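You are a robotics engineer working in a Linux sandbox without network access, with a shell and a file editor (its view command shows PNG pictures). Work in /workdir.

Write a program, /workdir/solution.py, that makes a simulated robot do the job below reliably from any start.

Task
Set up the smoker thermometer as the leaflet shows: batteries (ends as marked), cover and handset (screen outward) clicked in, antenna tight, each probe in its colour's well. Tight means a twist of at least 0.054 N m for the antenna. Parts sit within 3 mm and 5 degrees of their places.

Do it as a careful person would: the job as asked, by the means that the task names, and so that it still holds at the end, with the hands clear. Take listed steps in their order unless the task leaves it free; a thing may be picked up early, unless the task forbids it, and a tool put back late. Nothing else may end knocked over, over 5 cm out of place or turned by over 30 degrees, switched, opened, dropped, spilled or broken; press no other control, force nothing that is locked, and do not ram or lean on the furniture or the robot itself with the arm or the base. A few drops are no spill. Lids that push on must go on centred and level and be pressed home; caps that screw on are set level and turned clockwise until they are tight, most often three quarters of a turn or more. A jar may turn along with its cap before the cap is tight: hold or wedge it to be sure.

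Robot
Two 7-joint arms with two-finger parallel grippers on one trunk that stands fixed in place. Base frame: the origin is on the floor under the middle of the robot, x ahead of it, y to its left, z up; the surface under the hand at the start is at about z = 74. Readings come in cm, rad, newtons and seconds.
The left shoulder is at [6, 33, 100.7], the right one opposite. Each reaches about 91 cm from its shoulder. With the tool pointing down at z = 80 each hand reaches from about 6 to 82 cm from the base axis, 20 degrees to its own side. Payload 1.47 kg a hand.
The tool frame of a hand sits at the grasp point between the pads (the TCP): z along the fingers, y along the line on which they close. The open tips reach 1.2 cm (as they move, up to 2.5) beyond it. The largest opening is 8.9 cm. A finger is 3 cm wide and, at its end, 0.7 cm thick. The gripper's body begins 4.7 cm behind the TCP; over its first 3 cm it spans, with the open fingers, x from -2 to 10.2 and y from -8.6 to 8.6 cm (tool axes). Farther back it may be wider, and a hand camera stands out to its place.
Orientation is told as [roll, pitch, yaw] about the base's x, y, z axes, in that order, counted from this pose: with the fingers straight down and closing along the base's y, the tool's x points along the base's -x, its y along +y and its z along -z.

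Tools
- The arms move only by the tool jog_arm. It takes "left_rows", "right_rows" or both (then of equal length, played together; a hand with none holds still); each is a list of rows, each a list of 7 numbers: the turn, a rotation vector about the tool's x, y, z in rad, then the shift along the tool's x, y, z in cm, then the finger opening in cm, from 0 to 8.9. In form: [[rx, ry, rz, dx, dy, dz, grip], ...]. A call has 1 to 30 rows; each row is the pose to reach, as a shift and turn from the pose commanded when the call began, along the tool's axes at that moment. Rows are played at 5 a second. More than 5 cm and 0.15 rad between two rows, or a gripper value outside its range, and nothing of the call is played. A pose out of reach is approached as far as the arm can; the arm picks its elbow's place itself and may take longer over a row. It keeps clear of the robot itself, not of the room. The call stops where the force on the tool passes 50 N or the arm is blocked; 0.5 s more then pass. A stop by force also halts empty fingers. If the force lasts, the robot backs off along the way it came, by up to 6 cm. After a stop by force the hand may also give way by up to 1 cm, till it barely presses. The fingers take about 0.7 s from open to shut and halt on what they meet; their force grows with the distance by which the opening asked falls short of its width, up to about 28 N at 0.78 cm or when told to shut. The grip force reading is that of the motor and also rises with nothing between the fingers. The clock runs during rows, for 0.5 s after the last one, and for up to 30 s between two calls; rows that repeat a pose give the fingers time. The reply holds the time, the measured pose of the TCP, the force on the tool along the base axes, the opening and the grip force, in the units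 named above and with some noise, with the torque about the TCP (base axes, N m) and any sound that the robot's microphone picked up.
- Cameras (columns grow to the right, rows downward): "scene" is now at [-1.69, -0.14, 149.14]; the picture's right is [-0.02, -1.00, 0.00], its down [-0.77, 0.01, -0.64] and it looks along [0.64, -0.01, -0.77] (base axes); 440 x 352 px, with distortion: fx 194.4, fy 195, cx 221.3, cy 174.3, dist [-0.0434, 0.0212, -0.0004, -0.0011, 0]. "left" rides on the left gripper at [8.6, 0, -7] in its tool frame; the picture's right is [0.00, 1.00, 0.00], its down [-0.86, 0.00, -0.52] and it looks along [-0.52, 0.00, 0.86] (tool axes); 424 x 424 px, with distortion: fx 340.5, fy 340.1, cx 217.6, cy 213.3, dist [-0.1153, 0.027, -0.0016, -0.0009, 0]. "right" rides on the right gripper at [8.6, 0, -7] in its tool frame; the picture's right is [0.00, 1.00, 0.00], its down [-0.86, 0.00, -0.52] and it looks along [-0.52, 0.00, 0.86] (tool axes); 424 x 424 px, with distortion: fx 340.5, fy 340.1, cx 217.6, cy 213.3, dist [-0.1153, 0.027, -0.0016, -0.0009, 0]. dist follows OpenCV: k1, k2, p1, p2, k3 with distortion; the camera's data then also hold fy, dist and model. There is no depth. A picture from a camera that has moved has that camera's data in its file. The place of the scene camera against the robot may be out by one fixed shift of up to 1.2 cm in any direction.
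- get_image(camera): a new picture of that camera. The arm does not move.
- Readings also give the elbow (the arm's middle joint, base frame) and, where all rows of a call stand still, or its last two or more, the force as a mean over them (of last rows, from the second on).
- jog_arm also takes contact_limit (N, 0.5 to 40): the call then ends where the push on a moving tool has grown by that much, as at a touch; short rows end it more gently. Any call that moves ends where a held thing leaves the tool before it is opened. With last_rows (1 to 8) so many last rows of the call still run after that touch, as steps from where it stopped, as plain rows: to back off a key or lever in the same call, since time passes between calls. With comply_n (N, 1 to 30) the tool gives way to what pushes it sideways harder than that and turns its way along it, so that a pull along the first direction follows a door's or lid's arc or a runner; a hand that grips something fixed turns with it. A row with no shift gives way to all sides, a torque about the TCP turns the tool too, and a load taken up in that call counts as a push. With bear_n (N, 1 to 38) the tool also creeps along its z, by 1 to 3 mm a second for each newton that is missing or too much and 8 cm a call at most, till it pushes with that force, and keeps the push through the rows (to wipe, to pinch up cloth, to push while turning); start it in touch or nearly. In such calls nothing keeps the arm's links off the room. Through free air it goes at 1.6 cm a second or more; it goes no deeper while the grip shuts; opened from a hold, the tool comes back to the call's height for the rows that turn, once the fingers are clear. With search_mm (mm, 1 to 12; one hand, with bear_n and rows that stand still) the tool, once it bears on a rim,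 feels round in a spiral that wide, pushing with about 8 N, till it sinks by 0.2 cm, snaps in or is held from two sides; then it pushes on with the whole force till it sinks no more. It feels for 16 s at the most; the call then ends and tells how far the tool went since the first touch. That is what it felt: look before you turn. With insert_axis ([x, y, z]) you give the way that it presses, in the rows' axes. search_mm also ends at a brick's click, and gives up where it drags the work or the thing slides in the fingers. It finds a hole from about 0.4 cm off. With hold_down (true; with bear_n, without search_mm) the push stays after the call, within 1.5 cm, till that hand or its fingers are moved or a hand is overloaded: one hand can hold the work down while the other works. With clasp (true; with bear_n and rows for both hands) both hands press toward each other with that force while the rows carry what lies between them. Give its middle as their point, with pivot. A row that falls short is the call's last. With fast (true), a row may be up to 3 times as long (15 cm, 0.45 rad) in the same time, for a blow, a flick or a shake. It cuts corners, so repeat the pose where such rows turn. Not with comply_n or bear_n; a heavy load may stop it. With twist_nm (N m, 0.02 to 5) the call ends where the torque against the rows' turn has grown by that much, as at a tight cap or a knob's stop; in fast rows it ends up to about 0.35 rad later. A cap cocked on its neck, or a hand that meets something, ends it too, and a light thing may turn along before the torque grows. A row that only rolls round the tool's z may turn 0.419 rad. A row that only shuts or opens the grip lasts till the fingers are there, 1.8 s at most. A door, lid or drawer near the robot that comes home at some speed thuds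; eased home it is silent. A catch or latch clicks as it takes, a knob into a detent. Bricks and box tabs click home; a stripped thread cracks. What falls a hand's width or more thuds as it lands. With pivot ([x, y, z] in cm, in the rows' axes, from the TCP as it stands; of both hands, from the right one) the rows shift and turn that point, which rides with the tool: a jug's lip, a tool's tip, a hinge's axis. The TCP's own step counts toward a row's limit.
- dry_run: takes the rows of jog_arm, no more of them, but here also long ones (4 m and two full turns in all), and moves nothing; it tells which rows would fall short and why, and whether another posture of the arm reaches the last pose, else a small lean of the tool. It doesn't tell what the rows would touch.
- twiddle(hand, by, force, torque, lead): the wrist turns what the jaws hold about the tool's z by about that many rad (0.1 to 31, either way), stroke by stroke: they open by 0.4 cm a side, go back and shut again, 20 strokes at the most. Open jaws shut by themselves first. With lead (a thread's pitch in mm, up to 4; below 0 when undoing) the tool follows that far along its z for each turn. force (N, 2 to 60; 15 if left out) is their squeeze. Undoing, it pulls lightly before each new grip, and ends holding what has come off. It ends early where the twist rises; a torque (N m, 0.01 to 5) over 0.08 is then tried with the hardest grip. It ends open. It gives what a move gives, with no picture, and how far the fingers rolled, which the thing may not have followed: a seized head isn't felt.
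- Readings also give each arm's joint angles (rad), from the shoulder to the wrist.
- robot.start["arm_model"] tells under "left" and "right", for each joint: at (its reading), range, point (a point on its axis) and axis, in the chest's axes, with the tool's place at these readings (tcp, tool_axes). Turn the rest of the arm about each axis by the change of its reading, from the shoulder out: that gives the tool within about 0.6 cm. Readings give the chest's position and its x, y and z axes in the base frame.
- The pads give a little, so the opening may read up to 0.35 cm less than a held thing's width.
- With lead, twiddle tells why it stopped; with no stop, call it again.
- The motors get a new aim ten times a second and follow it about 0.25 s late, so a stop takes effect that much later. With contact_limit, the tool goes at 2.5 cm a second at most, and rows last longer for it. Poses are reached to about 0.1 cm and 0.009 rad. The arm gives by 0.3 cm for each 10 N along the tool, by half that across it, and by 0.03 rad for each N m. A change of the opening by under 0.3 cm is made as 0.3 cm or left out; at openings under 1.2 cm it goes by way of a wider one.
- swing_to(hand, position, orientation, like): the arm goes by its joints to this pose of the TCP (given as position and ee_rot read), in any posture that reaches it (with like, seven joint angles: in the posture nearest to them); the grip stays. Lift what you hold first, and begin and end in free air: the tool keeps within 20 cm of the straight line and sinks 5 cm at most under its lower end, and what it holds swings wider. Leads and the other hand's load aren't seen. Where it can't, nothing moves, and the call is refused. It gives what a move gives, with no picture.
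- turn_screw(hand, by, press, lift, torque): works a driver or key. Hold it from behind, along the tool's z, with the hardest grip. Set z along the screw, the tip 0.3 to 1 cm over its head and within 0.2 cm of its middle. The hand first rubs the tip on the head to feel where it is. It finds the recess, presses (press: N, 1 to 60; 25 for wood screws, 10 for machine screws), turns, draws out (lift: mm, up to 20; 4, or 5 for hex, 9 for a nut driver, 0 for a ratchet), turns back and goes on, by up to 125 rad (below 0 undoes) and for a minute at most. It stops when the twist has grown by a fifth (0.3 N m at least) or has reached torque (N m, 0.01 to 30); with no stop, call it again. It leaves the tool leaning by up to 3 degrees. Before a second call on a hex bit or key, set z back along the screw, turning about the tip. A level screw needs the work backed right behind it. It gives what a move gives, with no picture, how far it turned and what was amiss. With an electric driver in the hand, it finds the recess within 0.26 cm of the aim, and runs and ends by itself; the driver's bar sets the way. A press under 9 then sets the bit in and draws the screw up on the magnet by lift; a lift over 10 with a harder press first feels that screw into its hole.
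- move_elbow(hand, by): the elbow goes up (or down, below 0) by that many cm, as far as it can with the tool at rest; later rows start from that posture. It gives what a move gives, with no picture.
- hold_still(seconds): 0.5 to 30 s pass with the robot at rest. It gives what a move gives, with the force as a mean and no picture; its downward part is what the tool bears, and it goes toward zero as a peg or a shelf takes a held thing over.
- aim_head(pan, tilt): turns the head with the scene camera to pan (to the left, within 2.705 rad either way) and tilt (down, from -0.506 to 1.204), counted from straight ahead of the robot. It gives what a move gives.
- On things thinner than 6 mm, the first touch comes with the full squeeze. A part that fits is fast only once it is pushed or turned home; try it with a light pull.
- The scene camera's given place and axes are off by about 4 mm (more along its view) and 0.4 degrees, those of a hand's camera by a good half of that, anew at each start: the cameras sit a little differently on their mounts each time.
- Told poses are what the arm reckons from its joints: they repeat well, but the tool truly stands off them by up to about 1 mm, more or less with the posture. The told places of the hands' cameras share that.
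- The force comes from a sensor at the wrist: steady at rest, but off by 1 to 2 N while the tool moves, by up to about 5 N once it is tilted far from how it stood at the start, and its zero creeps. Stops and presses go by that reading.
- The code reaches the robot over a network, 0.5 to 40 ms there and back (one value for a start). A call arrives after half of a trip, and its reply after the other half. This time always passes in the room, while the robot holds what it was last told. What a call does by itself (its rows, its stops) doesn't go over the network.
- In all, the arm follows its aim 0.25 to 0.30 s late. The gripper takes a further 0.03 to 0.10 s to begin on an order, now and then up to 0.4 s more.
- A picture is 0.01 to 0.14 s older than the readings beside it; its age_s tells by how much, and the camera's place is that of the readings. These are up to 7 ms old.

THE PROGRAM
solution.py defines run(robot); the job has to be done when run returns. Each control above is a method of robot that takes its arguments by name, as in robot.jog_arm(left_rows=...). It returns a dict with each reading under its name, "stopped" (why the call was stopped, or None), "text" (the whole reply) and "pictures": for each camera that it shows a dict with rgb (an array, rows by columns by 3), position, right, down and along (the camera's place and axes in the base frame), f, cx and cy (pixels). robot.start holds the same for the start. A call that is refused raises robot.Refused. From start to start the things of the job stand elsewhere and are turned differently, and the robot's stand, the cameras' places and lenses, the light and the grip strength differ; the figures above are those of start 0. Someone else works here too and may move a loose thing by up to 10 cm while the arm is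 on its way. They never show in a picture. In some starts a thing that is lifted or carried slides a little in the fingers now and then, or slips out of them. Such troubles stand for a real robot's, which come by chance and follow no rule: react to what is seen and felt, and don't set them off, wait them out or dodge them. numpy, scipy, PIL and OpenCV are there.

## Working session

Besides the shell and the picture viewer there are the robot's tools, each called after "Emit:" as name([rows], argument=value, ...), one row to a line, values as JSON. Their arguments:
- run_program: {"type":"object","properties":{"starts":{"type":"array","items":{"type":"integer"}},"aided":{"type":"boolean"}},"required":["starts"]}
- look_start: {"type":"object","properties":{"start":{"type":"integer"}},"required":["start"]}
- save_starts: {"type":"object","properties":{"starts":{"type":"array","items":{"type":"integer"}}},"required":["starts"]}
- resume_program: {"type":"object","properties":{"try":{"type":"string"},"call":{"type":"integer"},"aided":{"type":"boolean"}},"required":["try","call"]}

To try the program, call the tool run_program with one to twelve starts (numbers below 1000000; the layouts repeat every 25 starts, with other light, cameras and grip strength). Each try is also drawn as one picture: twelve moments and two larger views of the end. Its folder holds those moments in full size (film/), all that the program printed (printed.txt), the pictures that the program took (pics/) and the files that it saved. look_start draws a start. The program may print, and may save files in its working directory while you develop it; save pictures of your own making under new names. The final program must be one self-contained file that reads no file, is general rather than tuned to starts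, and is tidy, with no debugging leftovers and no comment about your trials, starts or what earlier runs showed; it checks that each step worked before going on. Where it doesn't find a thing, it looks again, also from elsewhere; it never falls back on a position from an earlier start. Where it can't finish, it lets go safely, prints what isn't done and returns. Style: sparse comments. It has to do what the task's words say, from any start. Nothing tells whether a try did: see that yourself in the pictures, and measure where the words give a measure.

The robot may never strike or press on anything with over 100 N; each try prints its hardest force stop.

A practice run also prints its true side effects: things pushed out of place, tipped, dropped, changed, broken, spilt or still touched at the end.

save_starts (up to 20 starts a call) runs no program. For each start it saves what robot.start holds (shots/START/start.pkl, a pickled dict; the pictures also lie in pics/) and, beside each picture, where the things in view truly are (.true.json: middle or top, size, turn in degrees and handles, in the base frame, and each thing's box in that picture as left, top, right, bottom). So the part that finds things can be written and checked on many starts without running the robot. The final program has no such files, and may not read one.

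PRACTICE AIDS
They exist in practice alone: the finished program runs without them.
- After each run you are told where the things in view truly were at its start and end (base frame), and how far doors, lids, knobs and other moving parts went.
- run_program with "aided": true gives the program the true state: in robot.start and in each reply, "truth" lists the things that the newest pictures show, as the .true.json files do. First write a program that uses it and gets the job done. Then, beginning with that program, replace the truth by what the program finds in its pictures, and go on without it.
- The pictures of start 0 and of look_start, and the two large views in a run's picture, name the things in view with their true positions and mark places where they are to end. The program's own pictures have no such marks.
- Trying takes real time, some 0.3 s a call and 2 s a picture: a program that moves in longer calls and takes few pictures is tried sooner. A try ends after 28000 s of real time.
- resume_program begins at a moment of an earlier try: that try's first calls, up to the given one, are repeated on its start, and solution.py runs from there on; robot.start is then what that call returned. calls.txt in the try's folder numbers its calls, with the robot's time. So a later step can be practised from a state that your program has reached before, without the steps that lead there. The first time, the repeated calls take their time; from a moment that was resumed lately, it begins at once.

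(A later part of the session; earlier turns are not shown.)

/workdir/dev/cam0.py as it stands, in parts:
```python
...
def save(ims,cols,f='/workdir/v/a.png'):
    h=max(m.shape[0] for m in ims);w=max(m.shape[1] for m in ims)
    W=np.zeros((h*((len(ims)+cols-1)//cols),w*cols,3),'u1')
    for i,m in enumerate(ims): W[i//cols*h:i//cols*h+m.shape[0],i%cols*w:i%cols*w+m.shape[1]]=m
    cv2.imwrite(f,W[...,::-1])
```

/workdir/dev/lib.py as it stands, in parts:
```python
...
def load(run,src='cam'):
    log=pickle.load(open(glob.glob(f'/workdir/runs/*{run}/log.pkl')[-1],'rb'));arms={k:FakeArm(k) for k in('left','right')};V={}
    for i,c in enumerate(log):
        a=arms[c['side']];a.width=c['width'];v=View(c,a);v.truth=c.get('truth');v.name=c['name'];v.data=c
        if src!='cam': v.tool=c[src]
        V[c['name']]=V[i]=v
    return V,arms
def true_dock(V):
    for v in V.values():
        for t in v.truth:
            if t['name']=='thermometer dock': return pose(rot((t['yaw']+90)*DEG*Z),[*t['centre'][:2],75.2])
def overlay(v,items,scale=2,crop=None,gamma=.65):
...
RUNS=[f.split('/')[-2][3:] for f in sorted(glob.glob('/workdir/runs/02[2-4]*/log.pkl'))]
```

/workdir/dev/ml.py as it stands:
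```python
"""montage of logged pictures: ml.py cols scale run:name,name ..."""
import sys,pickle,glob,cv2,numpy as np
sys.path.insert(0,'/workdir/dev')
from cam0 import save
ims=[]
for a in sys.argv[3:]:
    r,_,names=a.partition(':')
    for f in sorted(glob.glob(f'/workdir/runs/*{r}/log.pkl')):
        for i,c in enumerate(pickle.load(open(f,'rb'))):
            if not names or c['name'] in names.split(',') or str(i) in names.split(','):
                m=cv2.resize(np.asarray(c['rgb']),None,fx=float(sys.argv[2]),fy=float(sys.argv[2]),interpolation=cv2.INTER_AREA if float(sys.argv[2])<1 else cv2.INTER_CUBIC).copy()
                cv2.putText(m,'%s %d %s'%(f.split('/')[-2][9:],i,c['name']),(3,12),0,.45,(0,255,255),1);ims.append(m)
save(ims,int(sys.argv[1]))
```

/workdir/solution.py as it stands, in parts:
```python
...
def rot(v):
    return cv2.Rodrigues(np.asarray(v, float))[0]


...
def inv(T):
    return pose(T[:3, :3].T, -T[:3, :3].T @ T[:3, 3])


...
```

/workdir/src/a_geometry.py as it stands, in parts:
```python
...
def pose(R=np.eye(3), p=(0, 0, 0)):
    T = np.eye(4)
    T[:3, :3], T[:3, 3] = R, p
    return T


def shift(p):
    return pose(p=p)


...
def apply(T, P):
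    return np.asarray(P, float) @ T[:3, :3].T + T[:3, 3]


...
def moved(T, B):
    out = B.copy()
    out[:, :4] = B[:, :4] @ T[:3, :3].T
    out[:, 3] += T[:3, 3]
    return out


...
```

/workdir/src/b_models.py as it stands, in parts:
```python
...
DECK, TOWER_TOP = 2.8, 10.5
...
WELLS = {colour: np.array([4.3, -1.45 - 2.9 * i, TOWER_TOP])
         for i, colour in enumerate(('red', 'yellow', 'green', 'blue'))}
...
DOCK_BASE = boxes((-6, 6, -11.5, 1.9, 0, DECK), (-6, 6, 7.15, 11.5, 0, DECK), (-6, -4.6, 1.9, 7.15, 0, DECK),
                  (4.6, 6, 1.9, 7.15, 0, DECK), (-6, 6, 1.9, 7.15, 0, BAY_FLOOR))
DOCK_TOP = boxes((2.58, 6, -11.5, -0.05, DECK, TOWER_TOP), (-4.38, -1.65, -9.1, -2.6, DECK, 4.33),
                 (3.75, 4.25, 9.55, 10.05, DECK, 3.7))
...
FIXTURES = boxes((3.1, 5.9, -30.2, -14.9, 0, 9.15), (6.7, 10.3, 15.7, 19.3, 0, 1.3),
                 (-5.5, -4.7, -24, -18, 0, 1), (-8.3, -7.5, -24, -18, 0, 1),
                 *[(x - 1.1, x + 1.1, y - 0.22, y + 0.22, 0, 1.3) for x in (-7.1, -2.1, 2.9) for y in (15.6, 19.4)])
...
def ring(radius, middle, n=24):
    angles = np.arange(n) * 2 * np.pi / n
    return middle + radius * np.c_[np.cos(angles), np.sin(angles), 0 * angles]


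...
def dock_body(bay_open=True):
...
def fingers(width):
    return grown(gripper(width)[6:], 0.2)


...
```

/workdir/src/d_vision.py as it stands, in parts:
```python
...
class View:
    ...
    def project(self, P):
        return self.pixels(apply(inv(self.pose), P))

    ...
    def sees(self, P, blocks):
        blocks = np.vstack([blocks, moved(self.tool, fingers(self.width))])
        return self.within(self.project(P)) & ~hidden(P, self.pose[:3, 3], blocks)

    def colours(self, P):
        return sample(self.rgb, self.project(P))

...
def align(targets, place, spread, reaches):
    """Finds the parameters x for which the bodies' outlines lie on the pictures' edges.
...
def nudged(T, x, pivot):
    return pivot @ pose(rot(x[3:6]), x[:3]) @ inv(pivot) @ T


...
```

View /workdir/v/a.png

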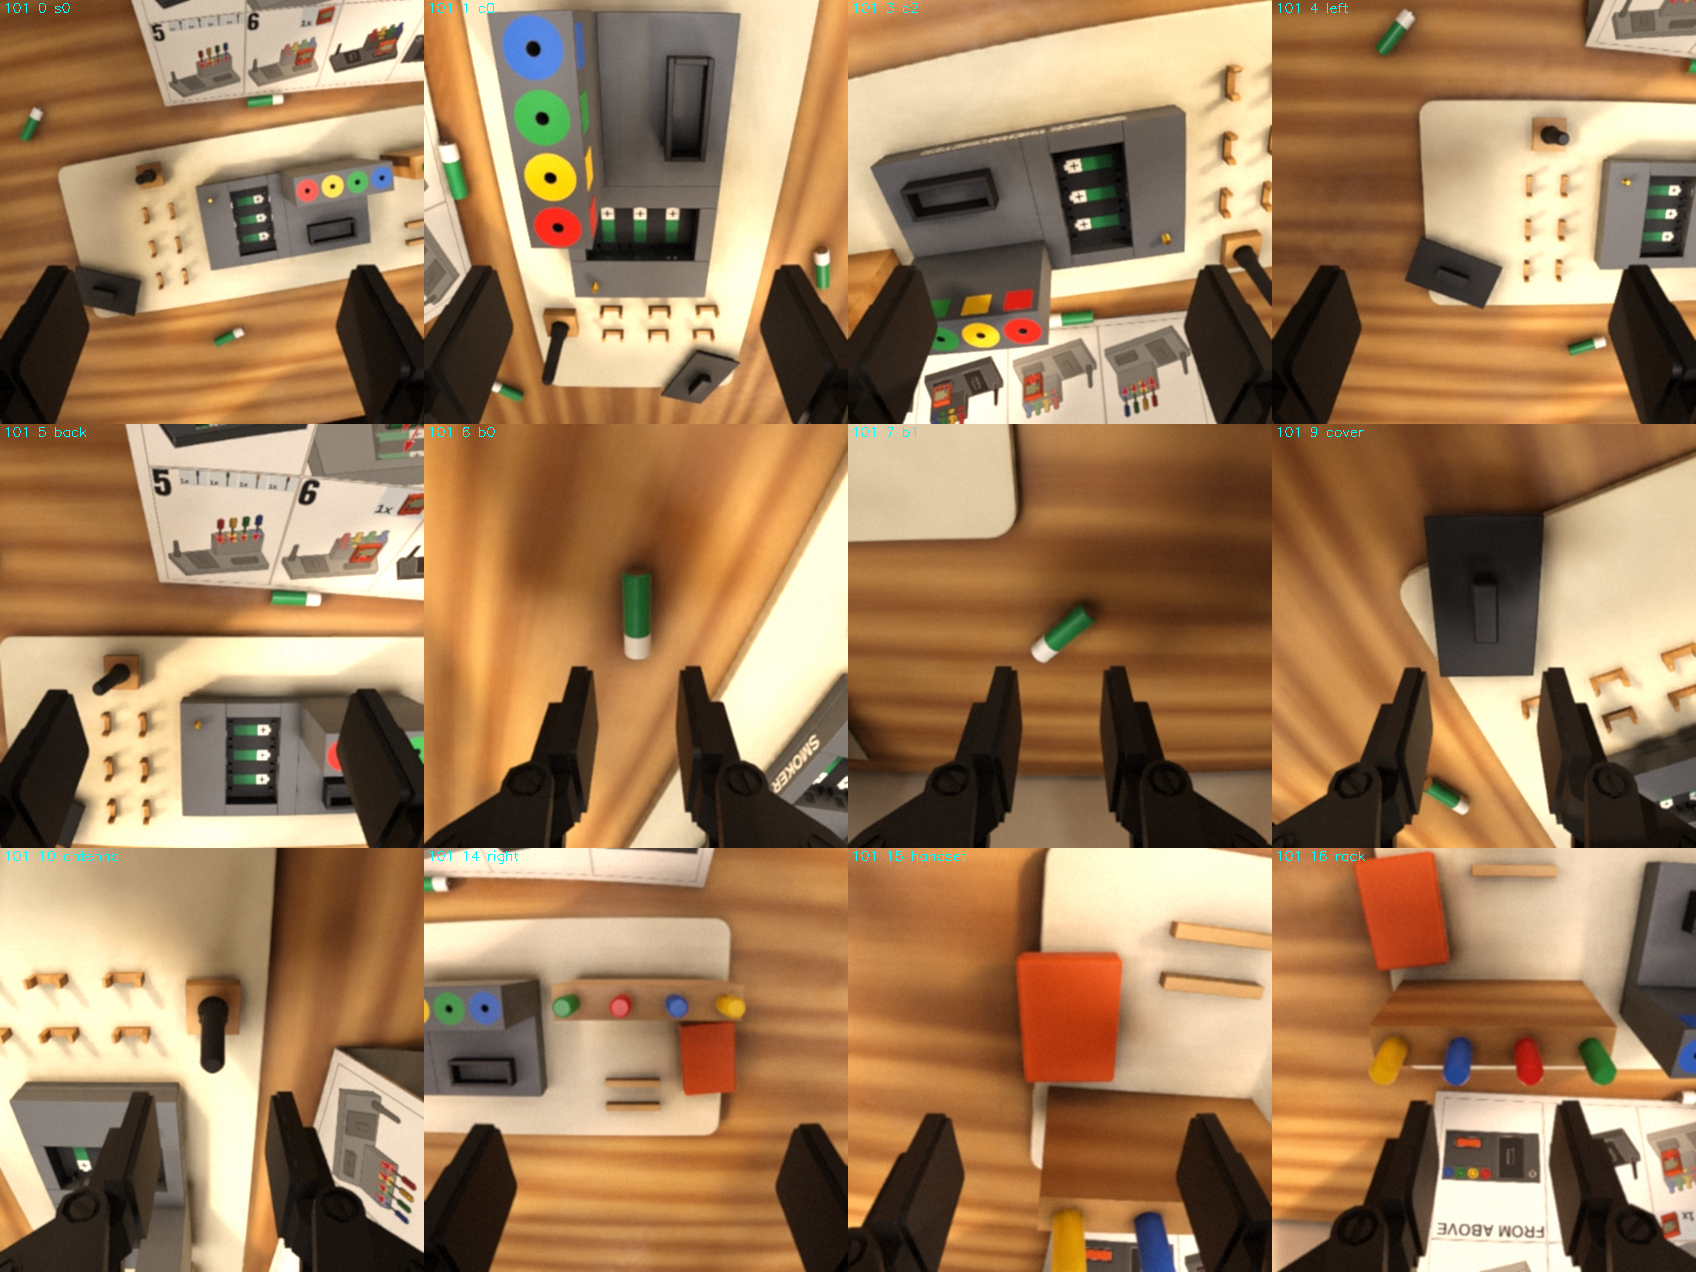

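Emit:
run_program(starts=[114,115,116,117,118,119,120,121,122,123,124], aided=true)

```text
start 114: the program ran to its end; ended at 73 s after 41 calls; force stops 0; side effects: none; picture: runs/024_start114/film.png
truly, at the start (base frame, cm): red probe middle [68.7, -26.0, 81.6], turned -90.0 degrees; yellow probe middle [68.7, -34.0, 81.6], turned -90.0 degrees; green probe middle [68.7, -22.0, 81.6], turned -90.0 degrees; blue probe middle [68.7, -30.0, 81.6], turned -90.0 degrees; battery middle [61.3, 11.6, 75.9], turned -13.0 degrees; battery middle [55.2, 19.0, 75.9], turned 41.0 degrees; battery middle [67.1, 12.0, 76.3], turned -90.0 degrees; battery cover middle [64.2, 24.7, 75.8], turned -164.0 degrees; antenna middle [72.7, 12.0, 79.1], turned -90.0 degrees; handset middle [58.6, -33.1, 76.1], turned -99.0 degrees; thermometer dock middle [64.2, -5.5, 80.4], turned -90.0 degrees; cream prep board middle [64.2, -5.5, 79.2], turned -90.0 degrees
truly, at the end (base frame, cm): red probe middle [68.7, -26.0, 81.6], turned -90.0 degrees; yellow probe middle [68.7, -34.0, 81.6], turned -90.0 degrees; green probe middle [68.7, -22.0, 81.6], turned -90.0 degrees; blue probe middle [68.7, -30.0, 81.6], turned -90.0 degrees; battery middle [61.3, 11.6, 75.9], turned -13.0 degrees; battery middle [55.2, 19.0, 75.9], turned 41.0 degrees; battery middle [67.1, 12.0, 76.3], turned -90.0 degrees; battery cover middle [64.2, 24.7, 75.8], turned -164.0 degrees; antenna middle [72.7, 12.0, 79.1], turned -90.0 degrees; handset middle [58.6, -33.1, 76.1], turned -99.0 degrees; thermometer dock middle [64.2, -5.5, 80.4], turned -90.0 degrees; cream prep board middle [64.2, -5.5, 79.2], turned -90.0 degrees; thermometer leaflet middle [89.3, -4.2, 87.3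], turned -91.0 degrees

start 115: the program ran to its end; ended at 70 s after 42 calls; force stops 0; side effects: none; picture: runs/024_start115/film.png
truly, at the start (base frame, cm): red probe middle [63.7, -21.0, 81.6], turned -90.0 degrees; yellow probe middle [63.7, -29.0, 81.6], turned -90.0 degrees; green probe middle [63.7, -17.0, 81.6], turned -90.0 degrees; blue probe middle [63.7, -25.0, 81.6], turned -90.0 degrees; battery middle [49.4, 15.9, 75.9], turned -135.0 degrees; battery middle [65.4, 27.8, 75.9], turned -164.0 degrees; battery middle [64.8, 16.6, 75.9], turned -90.0 degrees; battery cover middle [54.3, 28.8, 76.3], turned -61.0 degrees; antenna middle [67.7, 17.0, 79.1], turned -90.0 degrees; handset middle [54.8, -15.4, 76.1], turned -104.0 degrees; thermometer dock middle [59.2, -0.5, 80.4], turned -90.0 degrees; cream prep board middle [59.2, -0.5, 79.2], turned -90.0 degrees
truly, at the end (base frame, cm): red probe middle [63.7, -21.0, 81.6], turned -90.0 degrees; yellow probe middle [63.7, -29.0, 81.6], turned -90.0 degrees; green probe middle [63.7, -17.0, 81.6], turned -90.0 degrees; blue probe middle [63.7, -25.0, 81.6], turned -90.0 degrees; battery middle [49.4, 15.9, 75.9], turned -135.0 degrees; battery middle [65.4, 27.8, 75.9], turned -164.0 degrees; battery middle [64.8, 16.6, 75.9], turned -90.0 degrees; battery cover middle [54.3, 28.8, 76.3], turned -61.0 degrees; antenna middle [67.7, 17.0, 79.1], turned -90.0 degrees; handset middle [54.8, -15.4, 76.1], turned -104.0 degrees; thermometer dock middle [59.2, -0.5, 80.4], turned -90.0 degrees; cream prep board middle [59.2, -0.5, 79.2], turned -90.0 degrees; thermometer leaflet middle [85.4, -2.1, 87.3], turned -84.0 degrees

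start 116: the program ran to its end; ended at 66 s after 41 calls; force stops 0; side effects: none; picture: runs/024_start116/film.png
truly, at the start (base frame, cm): red probe middle [63.7, -16.0, 81.6], turned -90.0 degrees; green probe middle [63.7, -12.0, 81.6], turned -90.0 degrees; battery middle [47.7, 22.2, 75.9], turned 36.0 degrees; battery middle [57.1, 22.0, 76.3], turned 90.0 degrees; battery middle [67.4, 27.2, 75.9], turned 93.0 degrees; battery cover middle [56.4, 32.9, 76.3], turned 71.0 degrees; antenna middle [67.7, 22.0, 79.1], turned -90.0 degrees; handset middle [46.6, -2.5, 76.0], turned 42.0 degrees; thermometer dock middle [59.2, 4.5, 80.4], turned -90.0 degrees
truly, at the end (base frame, cm): red probe middle [63.7, -16.0, 81.6], turned -90.0 degrees; yellow probe middle [63.7, -24.0, 81.6], turned -90.0 degrees; green probe middle [63.7, -12.0, 81.6], turned -90.0 degrees; blue probe middle [63.7, -20.0, 81.6], turned -90.0 degrees; battery middle [47.7, 22.2, 75.9], turned 36.0 degrees; battery middle [57.1, 22.0, 76.3], turned 90.0 degrees; battery middle [67.4, 27.2, 75.9], turned 93.0 degrees; battery cover middle [56.4, 32.9, 76.3], turned 71.0 degrees; antenna middle [67.7, 22.0, 79.1], turned -90.0 degrees; handset middle [46.6, -2.5, 76.0], turned 42.0 degrees; thermometer dock middle [59.2, 4.5, 80.4], turned -90.0 degrees; cream prep board middle [59.2, 4.5, 79.2], turned -90.0 degrees; thermometer leaflet middle [86.1, 9.3, 87.3], turned -91.0 degrees

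start 117: the program ran to its end; ended at 75 s after 43 calls; force stops 0; side effects: none; picture: runs/024_start117/film.png
truly, at the start (base frame, cm): red probe middle [63.7, -26.0, 81.6], turned -90.0 degrees; yellow probe middle [63.7, -34.0, 81.6], turned -90.0 degrees; green probe middle [63.7, -22.0, 81.6], turned -90.0 degrees; blue probe middle [63.7, -30.0, 81.6], turned -90.0 degrees; battery middle [59.5, 19.9, 75.9], turned -90.0 degrees; battery middle [58.8, 28.9, 74.7], turned -174.0 degrees; battery middle [62.1, 12.0, 76.3], turned -90.0 degrees; battery cover middle [69.0, 20.7, 76.3], turned -174.0 degrees; antenna middle [67.7, 12.0, 79.1], turned -90.0 degrees; handset middle [50.5, -33.2, 76.1], turned 48.0 degrees
truly, at the end (base frame, cm): red probe middle [63.7, -26.0, 81.6], turned -90.0 degrees; yellow probe middle [63.7, -34.0, 81.6], turned -90.0 degrees; green probe middle [63.7, -22.0, 81.6], turned -90.0 degrees; blue probe middle [63.7, -30.0, 81.6], turned -90.0 degrees; battery middle [59.5, 19.9, 75.9], turned -90.0 degrees; battery middle [58.8, 28.9, 74.7], turned -174.0 degrees; battery middle [62.1, 12.0, 76.3], turned -90.0 degrees; battery cover middle [69.0, 20.7, 76.3], turned -174.0 degrees; antenna middle [67.7, 12.0, 79.1], turned -90.0 degrees; handset middle [50.5, -33.2, 76.1], turned 48.0 degrees; thermometer dock middle [59.2, -5.5, 80.4], turned -90.0 degrees; cream prep board middle [59.2, -5.5, 79.2], turned -90.0 degrees; thermometer leaflet middle [86.2, -2.8, 87.3], turned -88.0 degrees

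start 118: the program ran to its end; ended at 65 s after 40 calls; force stops 0; side effects: none; picture: runs/024_start118/film.png
truly, at the start (base frame, cm): red probe middle [63.7, -11.0, 81.6], turned -90.0 degrees; yellow probe middle [63.7, -19.0, 81.6], turned -90.0 degrees; green probe middle [63.7, -7.0, 81.6], turned -90.0 degrees; blue probe middle [63.7, -15.0, 81.6], turned -90.0 degrees; battery middle [41.7, 29.3, 74.7], turned -140.0 degrees; battery middle [48.8, 33.5, 75.9], turned 140.0 degrees; battery cover middle [63.9, 36.0, 76.3], turned -94.0 degrees; antenna middle [67.7, 27.0, 79.1], turned -90.0 degrees; handset middle [47.2, -18.0, 76.1], turned -18.0 degrees; thermometer dock middle [59.2, 9.5, 80.4], turned -90.0 degrees; cream prep board middle [59.2, 9.5, 79.2], turned -90.0 degrees
truly, at the end (base frame, cm): red probe middle [63.7, -11.0, 81.6], turned -90.0 degrees; yellow probe middle [63.7, -19.0, 81.6], turned -90.0 degrees; green probe middle [63.7, -7.0, 81.6], turned -90.0 degrees; blue probe middle [63.7, -15.0, 81.6], turned -90.0 degrees; battery middle [41.7, 29.3, 74.7], turned -140.0 degrees; battery middle [48.8, 33.5, 75.9], turned 140.0 degrees; battery middle [70.0, 4.7, 75.9], turned 127.0 degrees; battery cover middle [63.9, 36.0, 76.3], turned -94.0 degrees; antenna middle [67.7, 27.0, 79.1], turned -90.0 degrees; handset middle [47.2, -18.0, 76.1], turned -18.0 degrees; thermometer dock middle [59.2, 9.5, 80.4], turned -90.0 degrees; cream prep board middle [59.2, 9.5, 79.2], turned -90.0 degrees; thermometer leaflet middle [85.8, 12.5, 87.3], turned -93.0 degrees
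cover found no free way for the arm
cover found no free way for the arm

start 119: the program ran to its end; ended at 69 s after 38 calls; force stops 0; side effects: none; picture: runs/024_start119/film.png
truly, at the start (base frame, cm): red probe middle [68.7, -21.0, 81.6], turned -90.0 degrees; yellow probe middle [68.7, -29.0, 81.6], turned -90.0 degrees; green probe middle [68.7, -17.0, 81.6], turned -90.0 degrees; blue probe middle [68.7, -25.0, 81.6], turned -90.0 degrees; battery middle [55.2, 23.1, 75.9], turned -19.0 degrees; battery middle [62.1, 17.0, 76.3], turned 90.0 degrees; battery middle [77.0, -3.0, 74.7], turned 91.0 degrees; battery cover middle [69.9, 25.6, 76.3], turned 44.0 degrees; antenna middle [72.7, 17.0, 79.1], turned -90.0 degrees; handset middle [53.6, -2.2, 76.1], turned 13.0 degrees
truly, at the end (base frame, cm): red probe middle [68.7, -21.0, 81.6], turned -90.0 degrees; yellow probe middle [68.7, -29.0, 81.6], turned -90.0 degrees; green probe middle [68.7, -17.0, 81.6], turned -90.0 degrees; blue probe middle [68.7, -25.0, 81.6], turned -90.0 degrees; battery middle [55.2, 23.1, 75.9], turned -19.0 degrees; battery middle [62.1, 17.0, 76.3], turned 90.0 degrees; battery middle [77.0, -3.0, 74.7], turned 91.0 degrees; battery cover middle [69.9, 25.6, 76.3], turned 44.0 degrees; antenna middle [72.7, 17.0, 79.1], turned -90.0 degrees; handset middle [53.6, -2.2, 76.1], turned 13.0 degrees; thermometer dock middle [64.2, -0.5, 80.4], turned -90.0 degrees; cream prep board middle [64.2, -0.5, 79.2], turned -90.0 degrees; thermometer leaflet middle [90.9, -0.8, 87.3], turned -95.0 degrees
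no view b2

start 120: the program ran to its end; ended at 73 s after 42 calls; force stops 0; side effects: none; picture: runs/024_start120/film.png
truly, at the start (base frame, cm): battery middle [53.7, 36.7, 75.9], turned -38.0 degrees; battery middle [54.2, 22.5, 75.9], turned 111.0 degrees; battery middle [65.0, 30.7, 75.9], turned 2.0 degrees; battery cover middle [76.6, 37.5, 75.7], turned -66.0 degrees; antenna middle [72.7, 27.0, 79.1], turned -90.0 degrees; handset middle [52.7, -10.3, 76.1], turned 0.0 degrees; thermometer dock middle [64.2, 9.5, 80.4], turned -90.0 degrees; cream prep board middle [64.2, 9.5, 79.2], turned -90.0 degrees
truly, at the end (base frame, cm): red probe middle [68.7, -11.0, 81.6], turned -90.0 degrees; yellow probe middle [68.7, -19.0, 81.6], turned -90.0 degrees; green probe middle [68.7, -7.0, 81.6], turned -90.0 degrees; blue probe middle [68.7, -15.0, 81.6], turned -90.0 degrees; battery middle [53.7, 36.7, 75.9], turned -38.0 degrees; battery middle [54.2, 22.5, 75.9], turned 111.0 degrees; battery middle [65.0, 30.7, 75.9], turned 2.0 degrees; battery cover middle [76.6, 37.5, 75.7], turned -66.0 degrees; antenna middle [72.7, 27.0, 79.1], turned -90.0 degrees; handset middle [52.7, -10.3, 76.1], turned 0.0 degrees; thermometer dock middle [64.2, 9.5, 80.4], turned -90.0 degrees; cream prep board middle [64.2, 9.5, 79.2], turned -90.0 degrees; thermometer leaflet middle [90.1, 4.1, 87.3], turned -88.0 degrees

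start 121: the program ran to its end; ended at 69 s after 40 calls; force stops 0; side effects: none; picture: runs/024_start121/film.png
truly, at the start (base frame, cm): red probe middle [68.7, -11.0, 81.6], turned -90.0 degrees; yellow probe middle [68.7, -19.0, 81.6], turned -90.0 degrees; green probe middle [68.7, -7.0, 81.6], turned -90.0 degrees; blue probe middle [68.7, -15.0, 81.6], turned -90.0 degrees; battery middle [52.9, 27.1, 75.9], turned -123.0 degrees; battery middle [62.1, 27.0, 76.3], turned 90.0 degrees; battery middle [74.7, 23.3, 75.9], turned 20.0 degrees; battery cover middle [58.4, 40.7, 75.7], turned -12.0 degrees; antenna middle [72.7, 27.0, 79.1], turned -90.0 degrees; handset middle [51.7, -3.0, 76.0], turned 47.0 degrees; thermometer dock middle [64.2, 9.5, 80.4], turned -90.0 degrees; cream prep board middle [64.2, 9.5, 79.2], turned -90.0 degrees
truly, at the end (base frame, cm): red probe middle [68.7, -11.0, 81.6], turned -90.0 degrees; yellow probe middle [68.7, -19.0, 81.6], turned -90.0 degrees; green probe middle [68.7, -7.0, 81.6], turned -90.0 degrees; blue probe middle [68.7, -15.0, 81.6], turned -90.0 degrees; battery middle [52.9, 27.1, 75.9], turned -123.0 degrees; battery middle [62.1, 27.0, 76.3], turned 90.0 degrees; battery middle [74.7, 23.3, 75.9], turned 20.0 degrees; battery cover middle [58.4, 40.7, 75.7], turned -12.0 degrees; antenna middle [72.7, 27.0, 79.1], turned -90.0 degrees; handset middle [51.7, -3.0, 76.0], turned 47.0 degrees; thermometer dock middle [64.2, 9.5, 80.4], turned -90.0 degrees; cream prep board middle [64.2, 9.5, 79.2], turned -90.0 degrees; thermometer leaflet middle [90.1, 9.2, 87.3], turned -88.0 degrees

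start 122: the program ran to its end; ended at 64 s after 41 calls; force stops 0; side effects: none; picture: runs/024_start122/film.png
truly, at the start (base frame, cm): red probe middle [63.7, -31.0, 81.6], turned -90.0 degrees; yellow probe middle [63.7, -39.0, 81.6], turned -90.0 degrees; green probe middle [63.7, -27.0, 81.6], turned -90.0 degrees; blue probe middle [63.7, -35.0, 81.6], turned -90.0 degrees; battery middle [50.7, 7.3, 75.9], turned -177.0 degrees; battery middle [51.1, 16.7, 75.9], turned 120.0 degrees; battery middle [62.1, 7.0, 76.3], turned -90.0 degrees; battery cover middle [65.9, 17.7, 75.9], turned 9.0 degrees; antenna middle [67.7, 7.0, 79.1], turned -90.0 degrees; handset middle [48.9, -39.7, 76.1], turned 114.0 degrees; thermometer dock middle [59.2, -10.5, 80.4], turned -90.0 degrees; cream prep board middle [59.2, -10.5, 79.2], turned -90.0 degrees; thermometer leaflet middle [84.0, -5.0, 87.3], turned -91.0 degrees
truly, at the end (base frame, cm): red probe middle [63.7, -31.0, 81.6], turned -90.0 degrees; yellow probe middle [63.7, -39.0, 81.6], turned -90.0 degrees; green probe middle [63.7, -27.0, 81.6], turned -90.0 degrees; blue probe middle [63.7, -35.0, 81.6], turned -90.0 degrees; battery middle [50.7, 7.3, 75.9], turned -177.0 degrees; battery middle [51.1, 16.7, 75.9], turned 120.0 degrees; battery middle [62.1, 7.0, 76.3], turned -90.0 degrees; battery cover middle [65.9, 17.7, 75.9], turned 9.0 degrees; antenna middle [67.7, 7.0, 79.1], turned -90.0 degrees; handset middle [48.9, -39.7, 76.1], turned 114.0 degrees; thermometer dock middle [59.2, -10.5, 80.4], turned -90.0 degrees; cream prep board middle [59.2, -10.5, 79.2], turned -90.0 degrees; thermometer leaflet middle [84.0, -5.0, 87.3], turned -91.0 degrees

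start 123: the program ran to its end; ended at 74 s after 46 calls; force stops 0; side effects: none; picture: runs/024_start123/film.png
truly, at the start (base frame, cm): red probe middle [63.7, -26.0, 81.6], turned -90.0 degrees; yellow probe middle [63.7, -34.0, 81.6], turned -90.0 degrees; green probe middle [63.7, -22.0, 81.6], turned -90.0 degrees; blue probe middle [63.7, -30.0, 81.6], turned -90.0 degrees; battery middle [48.4, 12.9, 75.9], turned -180.0 degrees; battery middle [55.7, 21.6, 75.9], turned 115.0 degrees; battery middle [68.8, 4.8, 75.9], turned -65.0 degrees; battery cover middle [69.3, 24.9, 75.8], turned 156.0 degrees; antenna middle [67.7, 12.0, 79.1], turned -90.0 degrees; handset middle [49.0, -10.8, 76.1], turned 169.0 degrees; thermometer dock middle [59.2, -5.5, 80.4], turned -90.0 degrees; cream prep board middle [59.2, -5.5, 79.2], turned -90.0 degrees
truly, at the end (base frame, cm): red probe middle [63.7, -26.0, 81.6], turned -90.0 degrees; yellow probe middle [63.7, -34.0, 81.6], turned -90.0 degrees; green probe middle [63.7, -22.0, 81.6], turned -90.0 degrees; blue probe middle [63.7, -30.0, 81.6], turned -90.0 degrees; battery middle [48.4, 12.9, 75.9], turned -180.0 degrees; battery middle [55.7, 21.6, 75.9], turned 115.0 degrees; battery middle [68.8, 4.8, 75.9], turned -65.0 degrees; battery cover middle [69.3, 24.9, 75.8], turned 156.0 degrees; antenna middle [67.7, 12.0, 79.1], turned -90.0 degrees; handset middle [49.0, -10.8, 76.1], turned 169.0 degrees; thermometer dock middle [59.2, -5.5, 80.4], turned -90.0 degrees; cream prep board middle [59.2, -5.5, 79.2], turned -90.0 degrees; thermometer leaflet middle [86.1, 0.4, 87.3], turned -89.0 degrees

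start 124: the program ran to its end; ended at 68 s after 42 calls; force stops 0; side effects: none; picture: runs/024_start124/film.png
truly, at the start (base frame, cm): red probe middle [63.7, -11.0, 81.6], turned -90.0 degrees; yellow probe middle [63.7, -19.0, 81.6], turned -90.0 degrees; green probe middle [63.7, -7.0, 81.6], turned -90.0 degrees; blue probe middle [63.7, -15.0, 81.6], turned -90.0 degrees; battery middle [48.4, 30.3, 75.9], turned 173.0 degrees; battery middle [57.1, 27.0, 76.3], turned 90.0 degrees; battery middle [68.1, 32.9, 75.9], turned 145.0 degrees; battery cover middle [54.5, 38.5, 76.3], turned 50.0 degrees; antenna middle [67.7, 27.0, 79.1], turned -90.0 degrees; handset middle [55.2, -23.7, 75.7], turned 176.0 degrees; thermometer dock middle [59.2, 9.5, 80.4], turned -90.0 degrees; cream prep board middle [59.2, 9.5, 79.2], turned -90.0 degrees
truly, at the end (base frame, cm): red probe middle [63.7, -11.0, 81.6], turned -90.0 degrees; yellow probe middle [63.7, -19.0, 81.6], turned -90.0 degrees; green probe middle [63.7, -7.0, 81.6], turned -90.0 degrees; blue probe middle [63.7, -15.0, 81.6], turned -90.0 degrees; battery middle [48.4, 30.3, 75.9], turned 173.0 degrees; battery middle [57.1, 27.0, 76.3], turned 90.0 degrees; battery middle [68.1, 32.9, 75.9], turned 145.0 degrees; battery cover middle [54.5, 38.5, 76.3], turned 50.0 degrees; antenna middle [67.7, 27.0, 79.1], turned -90.0 degrees; handset middle [55.2, -23.7, 75.7], turned 176.0 degrees; thermometer dock middle [59.2, 9.5, 80.4], turned -90.0 degrees; cream prep board middle [59.2, 9.5, 79.2], turned -90.0 degrees; thermometer leaflet middle [84.7, 13.2, 87.3], turned -88.0 degrees
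```

```bash
cd /workdir && python dev/ml.py 7 0.6 '02[2-4]_start1*:s0'
```

```text
(no output)
```

View /workdir/v/a.png

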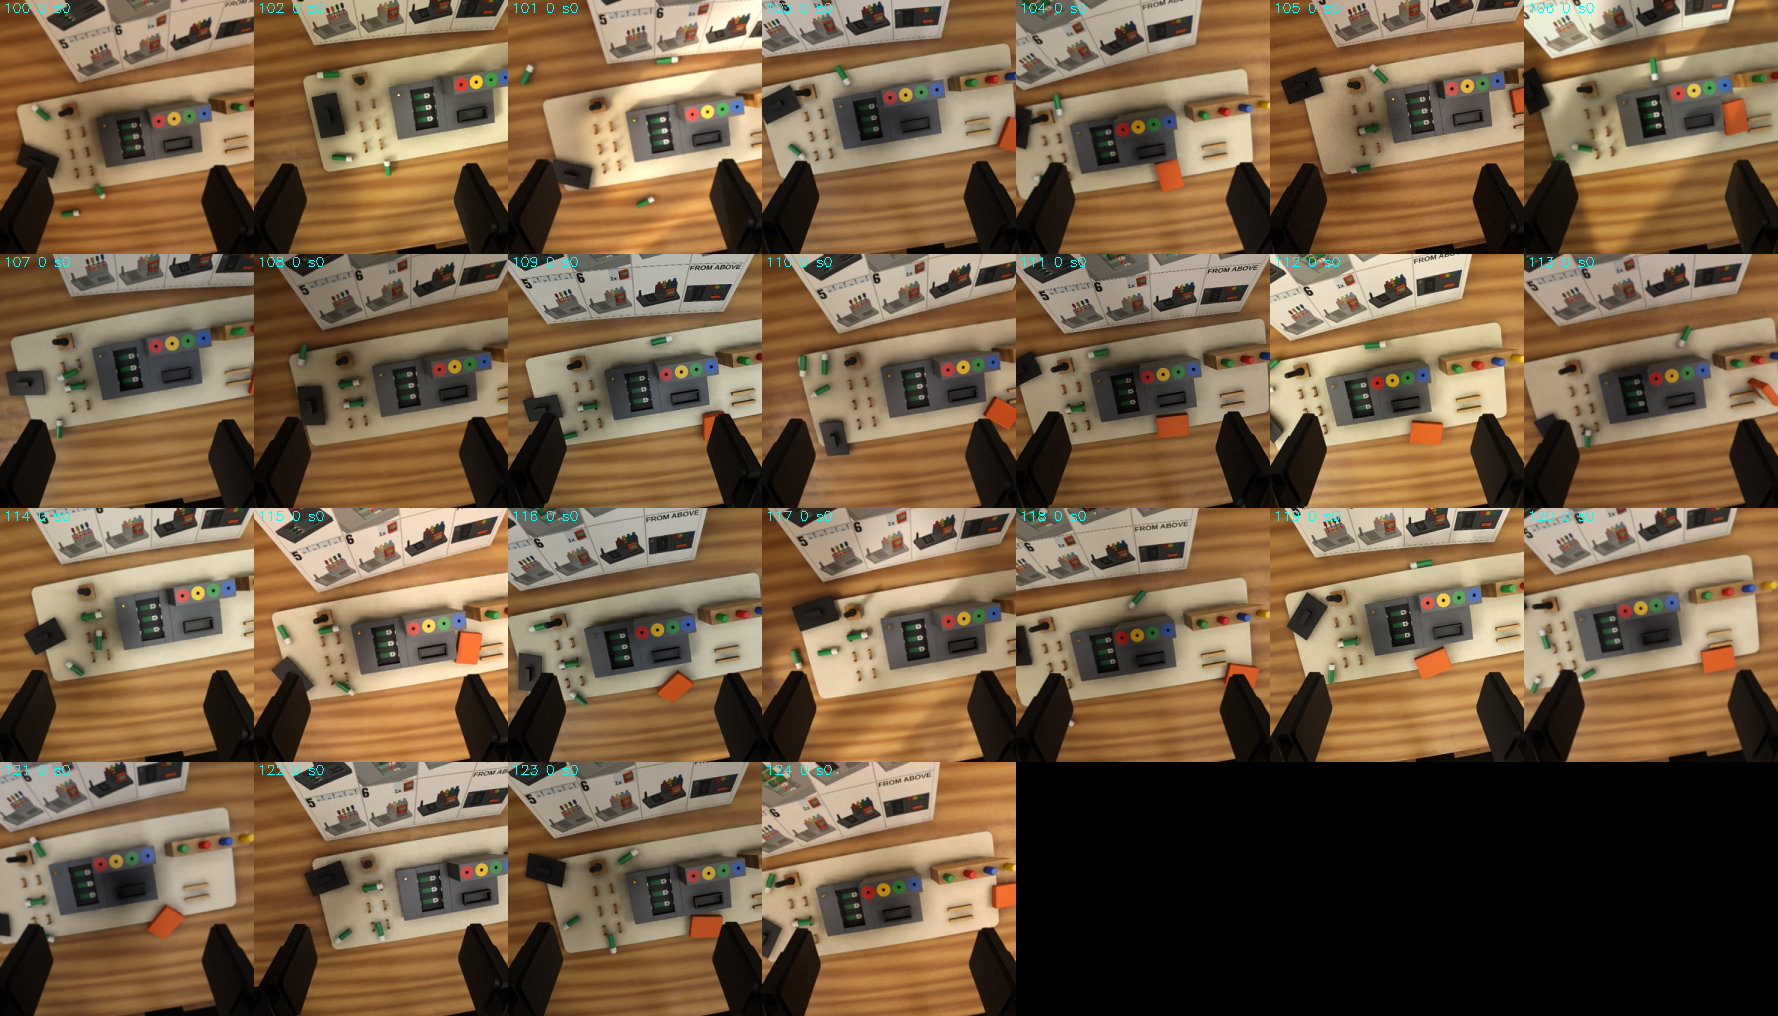

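```bash
cd /workdir && cat > dev/t2.py <<'E'
from lib import *
def calib(views,arm,T):
    body=dock_body();m0=arm.mount.copy();pv=shift(T[:3,3])
    tg=[(v,body,moved(v.tool,fingers(v.width))) for v in views]
    def place(x):
        m=m0+x[6:];C=inv(arm.lens@pose(rot(m[3:]),m[:3]));D=nudged(T,x,pv)
        return [C@inv(v.tool)@D for v in views]
    x,c=align(tg,place,[1,1,.002,.002,.002,.05,.4,.4,.6,.006,.006,.006],(12,8,5,3,2,2));arm.mount=m0+x[6:]
    return nudged(T,x,pv),c
out={};S={}
g=np.array(list(product(np.linspace(-5.5,5.5,12),np.linspace(-11,11,23),[DECK])))
g=g[(g[:,1]>7.6)|((g[:,0]<2)&(g[:,0]>-1)&(g[:,1]<1.4))]
bd=np.array(list(product(np.linspace(-11,11,12),np.linspace(-30,30,23),[0])))
tb=np.array(list(product(np.linspace(-25,-14,12),np.linspace(-30,30,23),[-1.2])))
for run in RUNS:
    V,arms=load(run,'T');D=true_dock(V)
    for side,names in(('left','s0 c0 c1 c2'),('right','c3 c4 c5')):
        vs=[V[n] for n in names.split() if n in V];T,c=calib(vs,arms[side],D)
        bl=moved(T,np.vstack([DOCK_BASE,DOCK_TOP,FIXTURES]))
        def col(P,vs=vs):
            P=apply(T,P);x=np.vstack([v.colours(P)[v.sees(P+.1*Z,bl)] for v in vs]);return np.median(x,0) if len(x) else np.full(3,np.nan)
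        deck=col(g);board=col(bd);gain=100/deck
        out[run,side]=(arms[side].mount,gain,T)
        row={'deckraw':deck,'boardraw':board,'board':board*gain,'table':col(tb)*gain,'mount':arms[side].mount,'err':T[:3,3]-D[:3,3]}
        for k,w in WELLS.items(): row[k]=col(ring(.8,w))*gain
        for k,v in row.items(): S.setdefault(k,[]).append(v)
pickle.dump(out,open('/workdir/dev/cal.pkl','wb'))
for k,v in S.items():
    v=np.array(v);print(k,'mean',np.nanmean(v,0),'min',np.nanmin(v,0),'max',np.nanmax(v,0))
    if k in('board','table','red','yellow','green','blue','deckraw','boardraw'): c=v/v.sum(1)[:,None];print('    chroma',c.mean(0),c.std(0))
E
cd dev && python t2.py
```

```text
deckraw mean [73.167 71.185 69.249] min [50.357 50.22  48.851] max [117.288 108.743 107.728]
    chroma [0.342 0.333 0.325] [0.015 0.004 0.015]
boardraw mean [187.584 169.732 138.219] min [147.668 128.229 102.784] max [248.53  226.826 197.379]
    chroma [0.379 0.342 0.279] [0.012 0.004 0.011]
board mean [260.851 241.962 201.641] min [208.063 195.143 169.448] max [303.099 291.937 242.89 ]
    chroma [0.37  0.343 0.287] [0.007 0.002 0.007]
table mean [231.283 165.207  94.815] min [167.164 122.961  72.169] max [264.139 187.787 113.301]
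    chroma [0.471 0.336 0.193] [0.009 0.004 0.007]
mount mean [ 0.002  0.026 -0.07  -0.002  0.002  0.   ] min [-0.32  -0.226 -0.572 -0.007 -0.006 -0.011] max [0.292 0.339 0.592 0.005 0.007 0.007]
err mean [-0.005  0.02  -0.   ] min [-0.213 -0.14  -0.   ] max [0.157 0.153 0.   ]
red mean [260.493  56.203  43.729] min [213.183  44.464  34.361] max [319.883  77.077  62.816]
    chroma [0.723 0.156 0.121] [0.021 0.011 0.011]
yellow mean [298.248 247.005  30.892] min [217.157 173.033  15.626] max [368.508 307.081  97.512]
    chroma [0.518 0.429 0.054] [0.023 0.009 0.025]
green mean [ 71.079 190.543  89.795] min [ 52.015 149.945  68.393] max [110.479 239.42  126.636]
    chroma [0.201 0.544 0.255] [0.018 0.024 0.008]
blue mean [ 72.759 129.912 245.217] min [ 49.218  95.773 200.993] max [112.684 175.166 308.866]
    chroma [0.161 0.29  0.549] [0.019 0.007 0.02 ]
```

```bash
cd /workdir && cat >> dev/lib.py <<'E'
def ready(run):
    V,arms=load(run,'T');cal=pickle.load(open('/workdir/dev/cal.pkl','rb'))
    for s,a in arms.items(): a.mount,g,T=cal[run,s];a.gains=g*.7;a.dock=T
    th={}
    for v in V.values():
        for t in v.truth: th[t['name'],tuple(t['centre'])]=t
    return V,arms,list(th.values())
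def crop(v,P,r,scale,items=(),gamma=.8): return overlay(v,items,scale,(v.project(np.array(P,float)),r),gamma)
E
cat > dev/t3.py <<'E'
from lib import *
ims=[]
for run in RUNS[2:14]:
    V,arms,th=ready(run)
    for n in('b0','b1','b2'):
        if n not in V: continue
        v=V[n];t=min((t for t in th if t['name']=='battery'),key=lambda t:np.linalg.norm(v.project(np.array(t['centre']))-212))
        ims.append(crop(v,t['centre'],62,1.6))
save(ims,9)
E
cd dev && python t3.py
```

```text
(no output)
```

View /workdir/v/a.png

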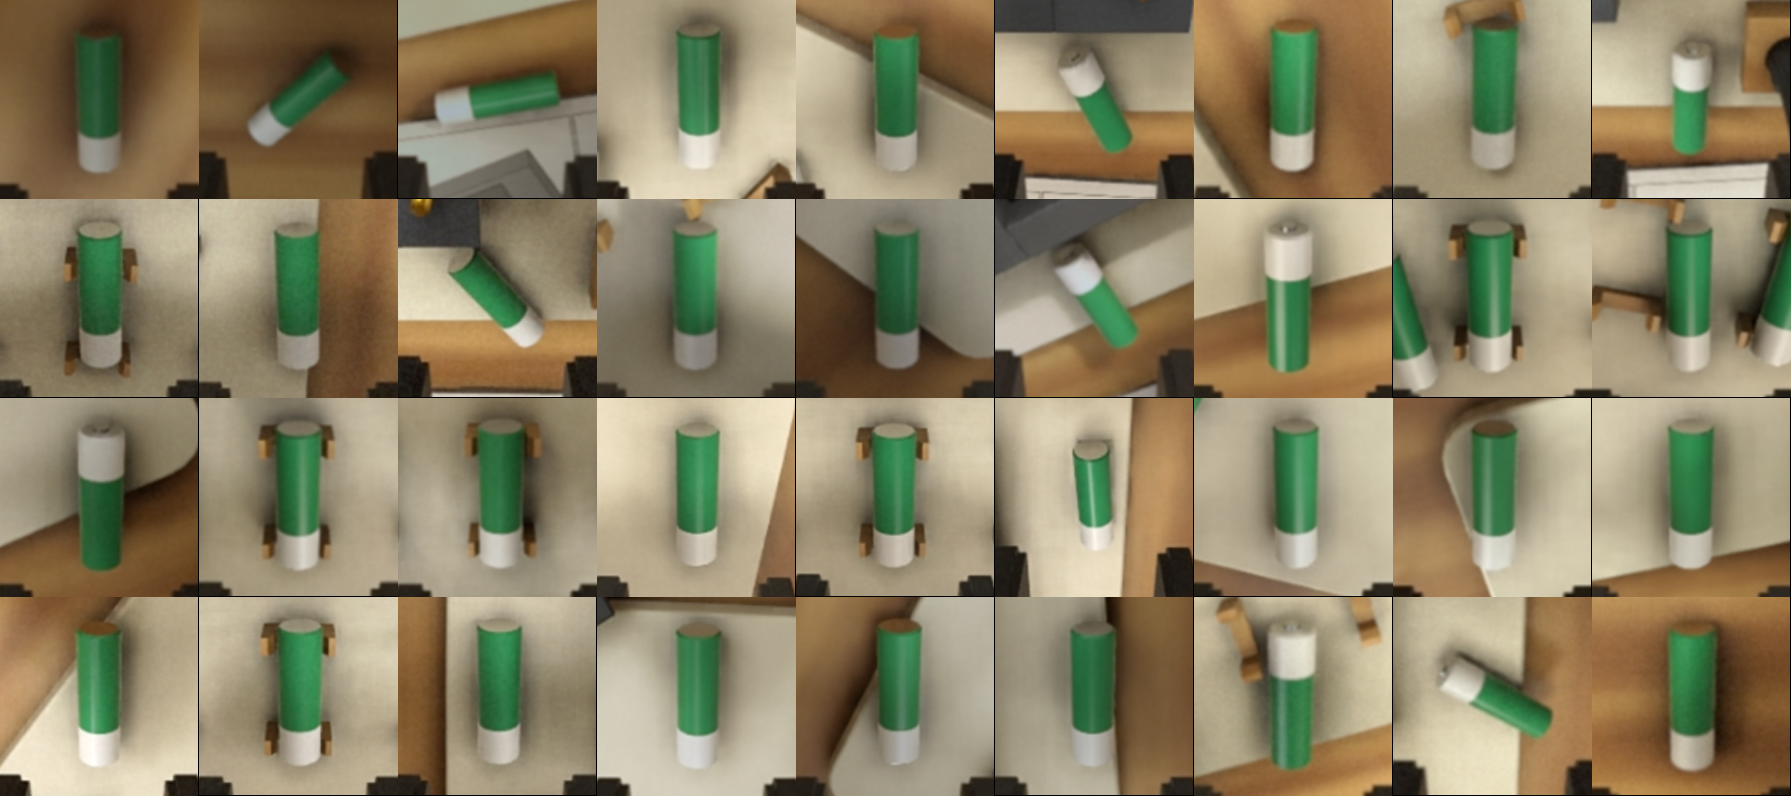

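```bash
cd /workdir && cat dev/m1.py; ls runs/010_start8 runs/011_start8 runs/014_start1 runs/016_start1 runs/008* | head -90 | tr '\n' ' '; cat > dev/t4.py <<'E'
from lib import *
ims=[]
for r,ns in(('011_start8','a1 a3 a5 p1 p3'),('010_start8','c2 c4'),('014_start1','h4 h6'),('016_start1','*')):
  for n in ns.split():
    for f in sorted(glob.glob(f'/workdir/runs/{r}/{n}.pkl'))[:3]:
        c=pickle.load(open(f,'rb'));m=(255*(np.asarray(c['rgb'])/255.)**.7).astype('u1');cv2.putText(m,f[14:],(3,12),0,.45,(0,255,255),1);ims.append(m)
save(ims,4)
E
cd dev; python t4.py
```

```text
from geo import *
m=ld('mount0.pkl');D=np.array([59.2,-.5,75.2])
def V(n):
    c=ld(f'../runs/006_start0/{n}.pkl');return corrected(c,m[c['side']])
X=np.array([1.,0,0]);Y=np.array([0,1.,0]);Z=np.array([0,0,1.])
ims=[plane(V('r14'),D+9.2*Z,Y,X,-33,-11,-2,10,36),plane(V('r15'),D+3.1*X,Y,Z,-33,-11,-1,13,36),
plane(V('r14'),D+1*Z,Y,X,-33,-11,-13,-1,36),plane(V('r15'),D+1*Z,Y,X,-33,-11,-13,-1,36),
plane(V('l02'),D+1*Z,X,Y,-11,11,12,24,36),plane(V('l03'),D+1*Z,X,Y,-11,11,12,24,36)]
save(ims,2)
runs/008_start0: b3.pkl b5.pkl b6.pkl b7.pkl c0.pkl c1.pkl c2.pkl calls.txt film film.png pics printed.txt solution.py  runs/010_start8: c0.pkl c1.pkl c2.pkl c3.pkl c4.pkl c5.pkl c6.pkl calls.txt film film.png pics printed.txt solution.py  runs/011_start8: a0.pkl a1.pkl a2.pkl a3.pkl a4.pkl a5.pkl a6.pkl a7.pkl calls.txt film film.png p0.pkl p1.pkl p2.pkl p3.pkl p4.pkl p5.pkl pics printed.txt solution.py  runs/014_start1: calls.txt film film.png h0.pkl h1.pkl h2.pkl h3.pkl h4.pkl h5.pkl h6.pkl h7.pkl pics printed.txt solution.py  runs/016_start1: calls.txt film film.png h7.pkl h8.pkl h9.pkl pics printed.txt solution.py 
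```

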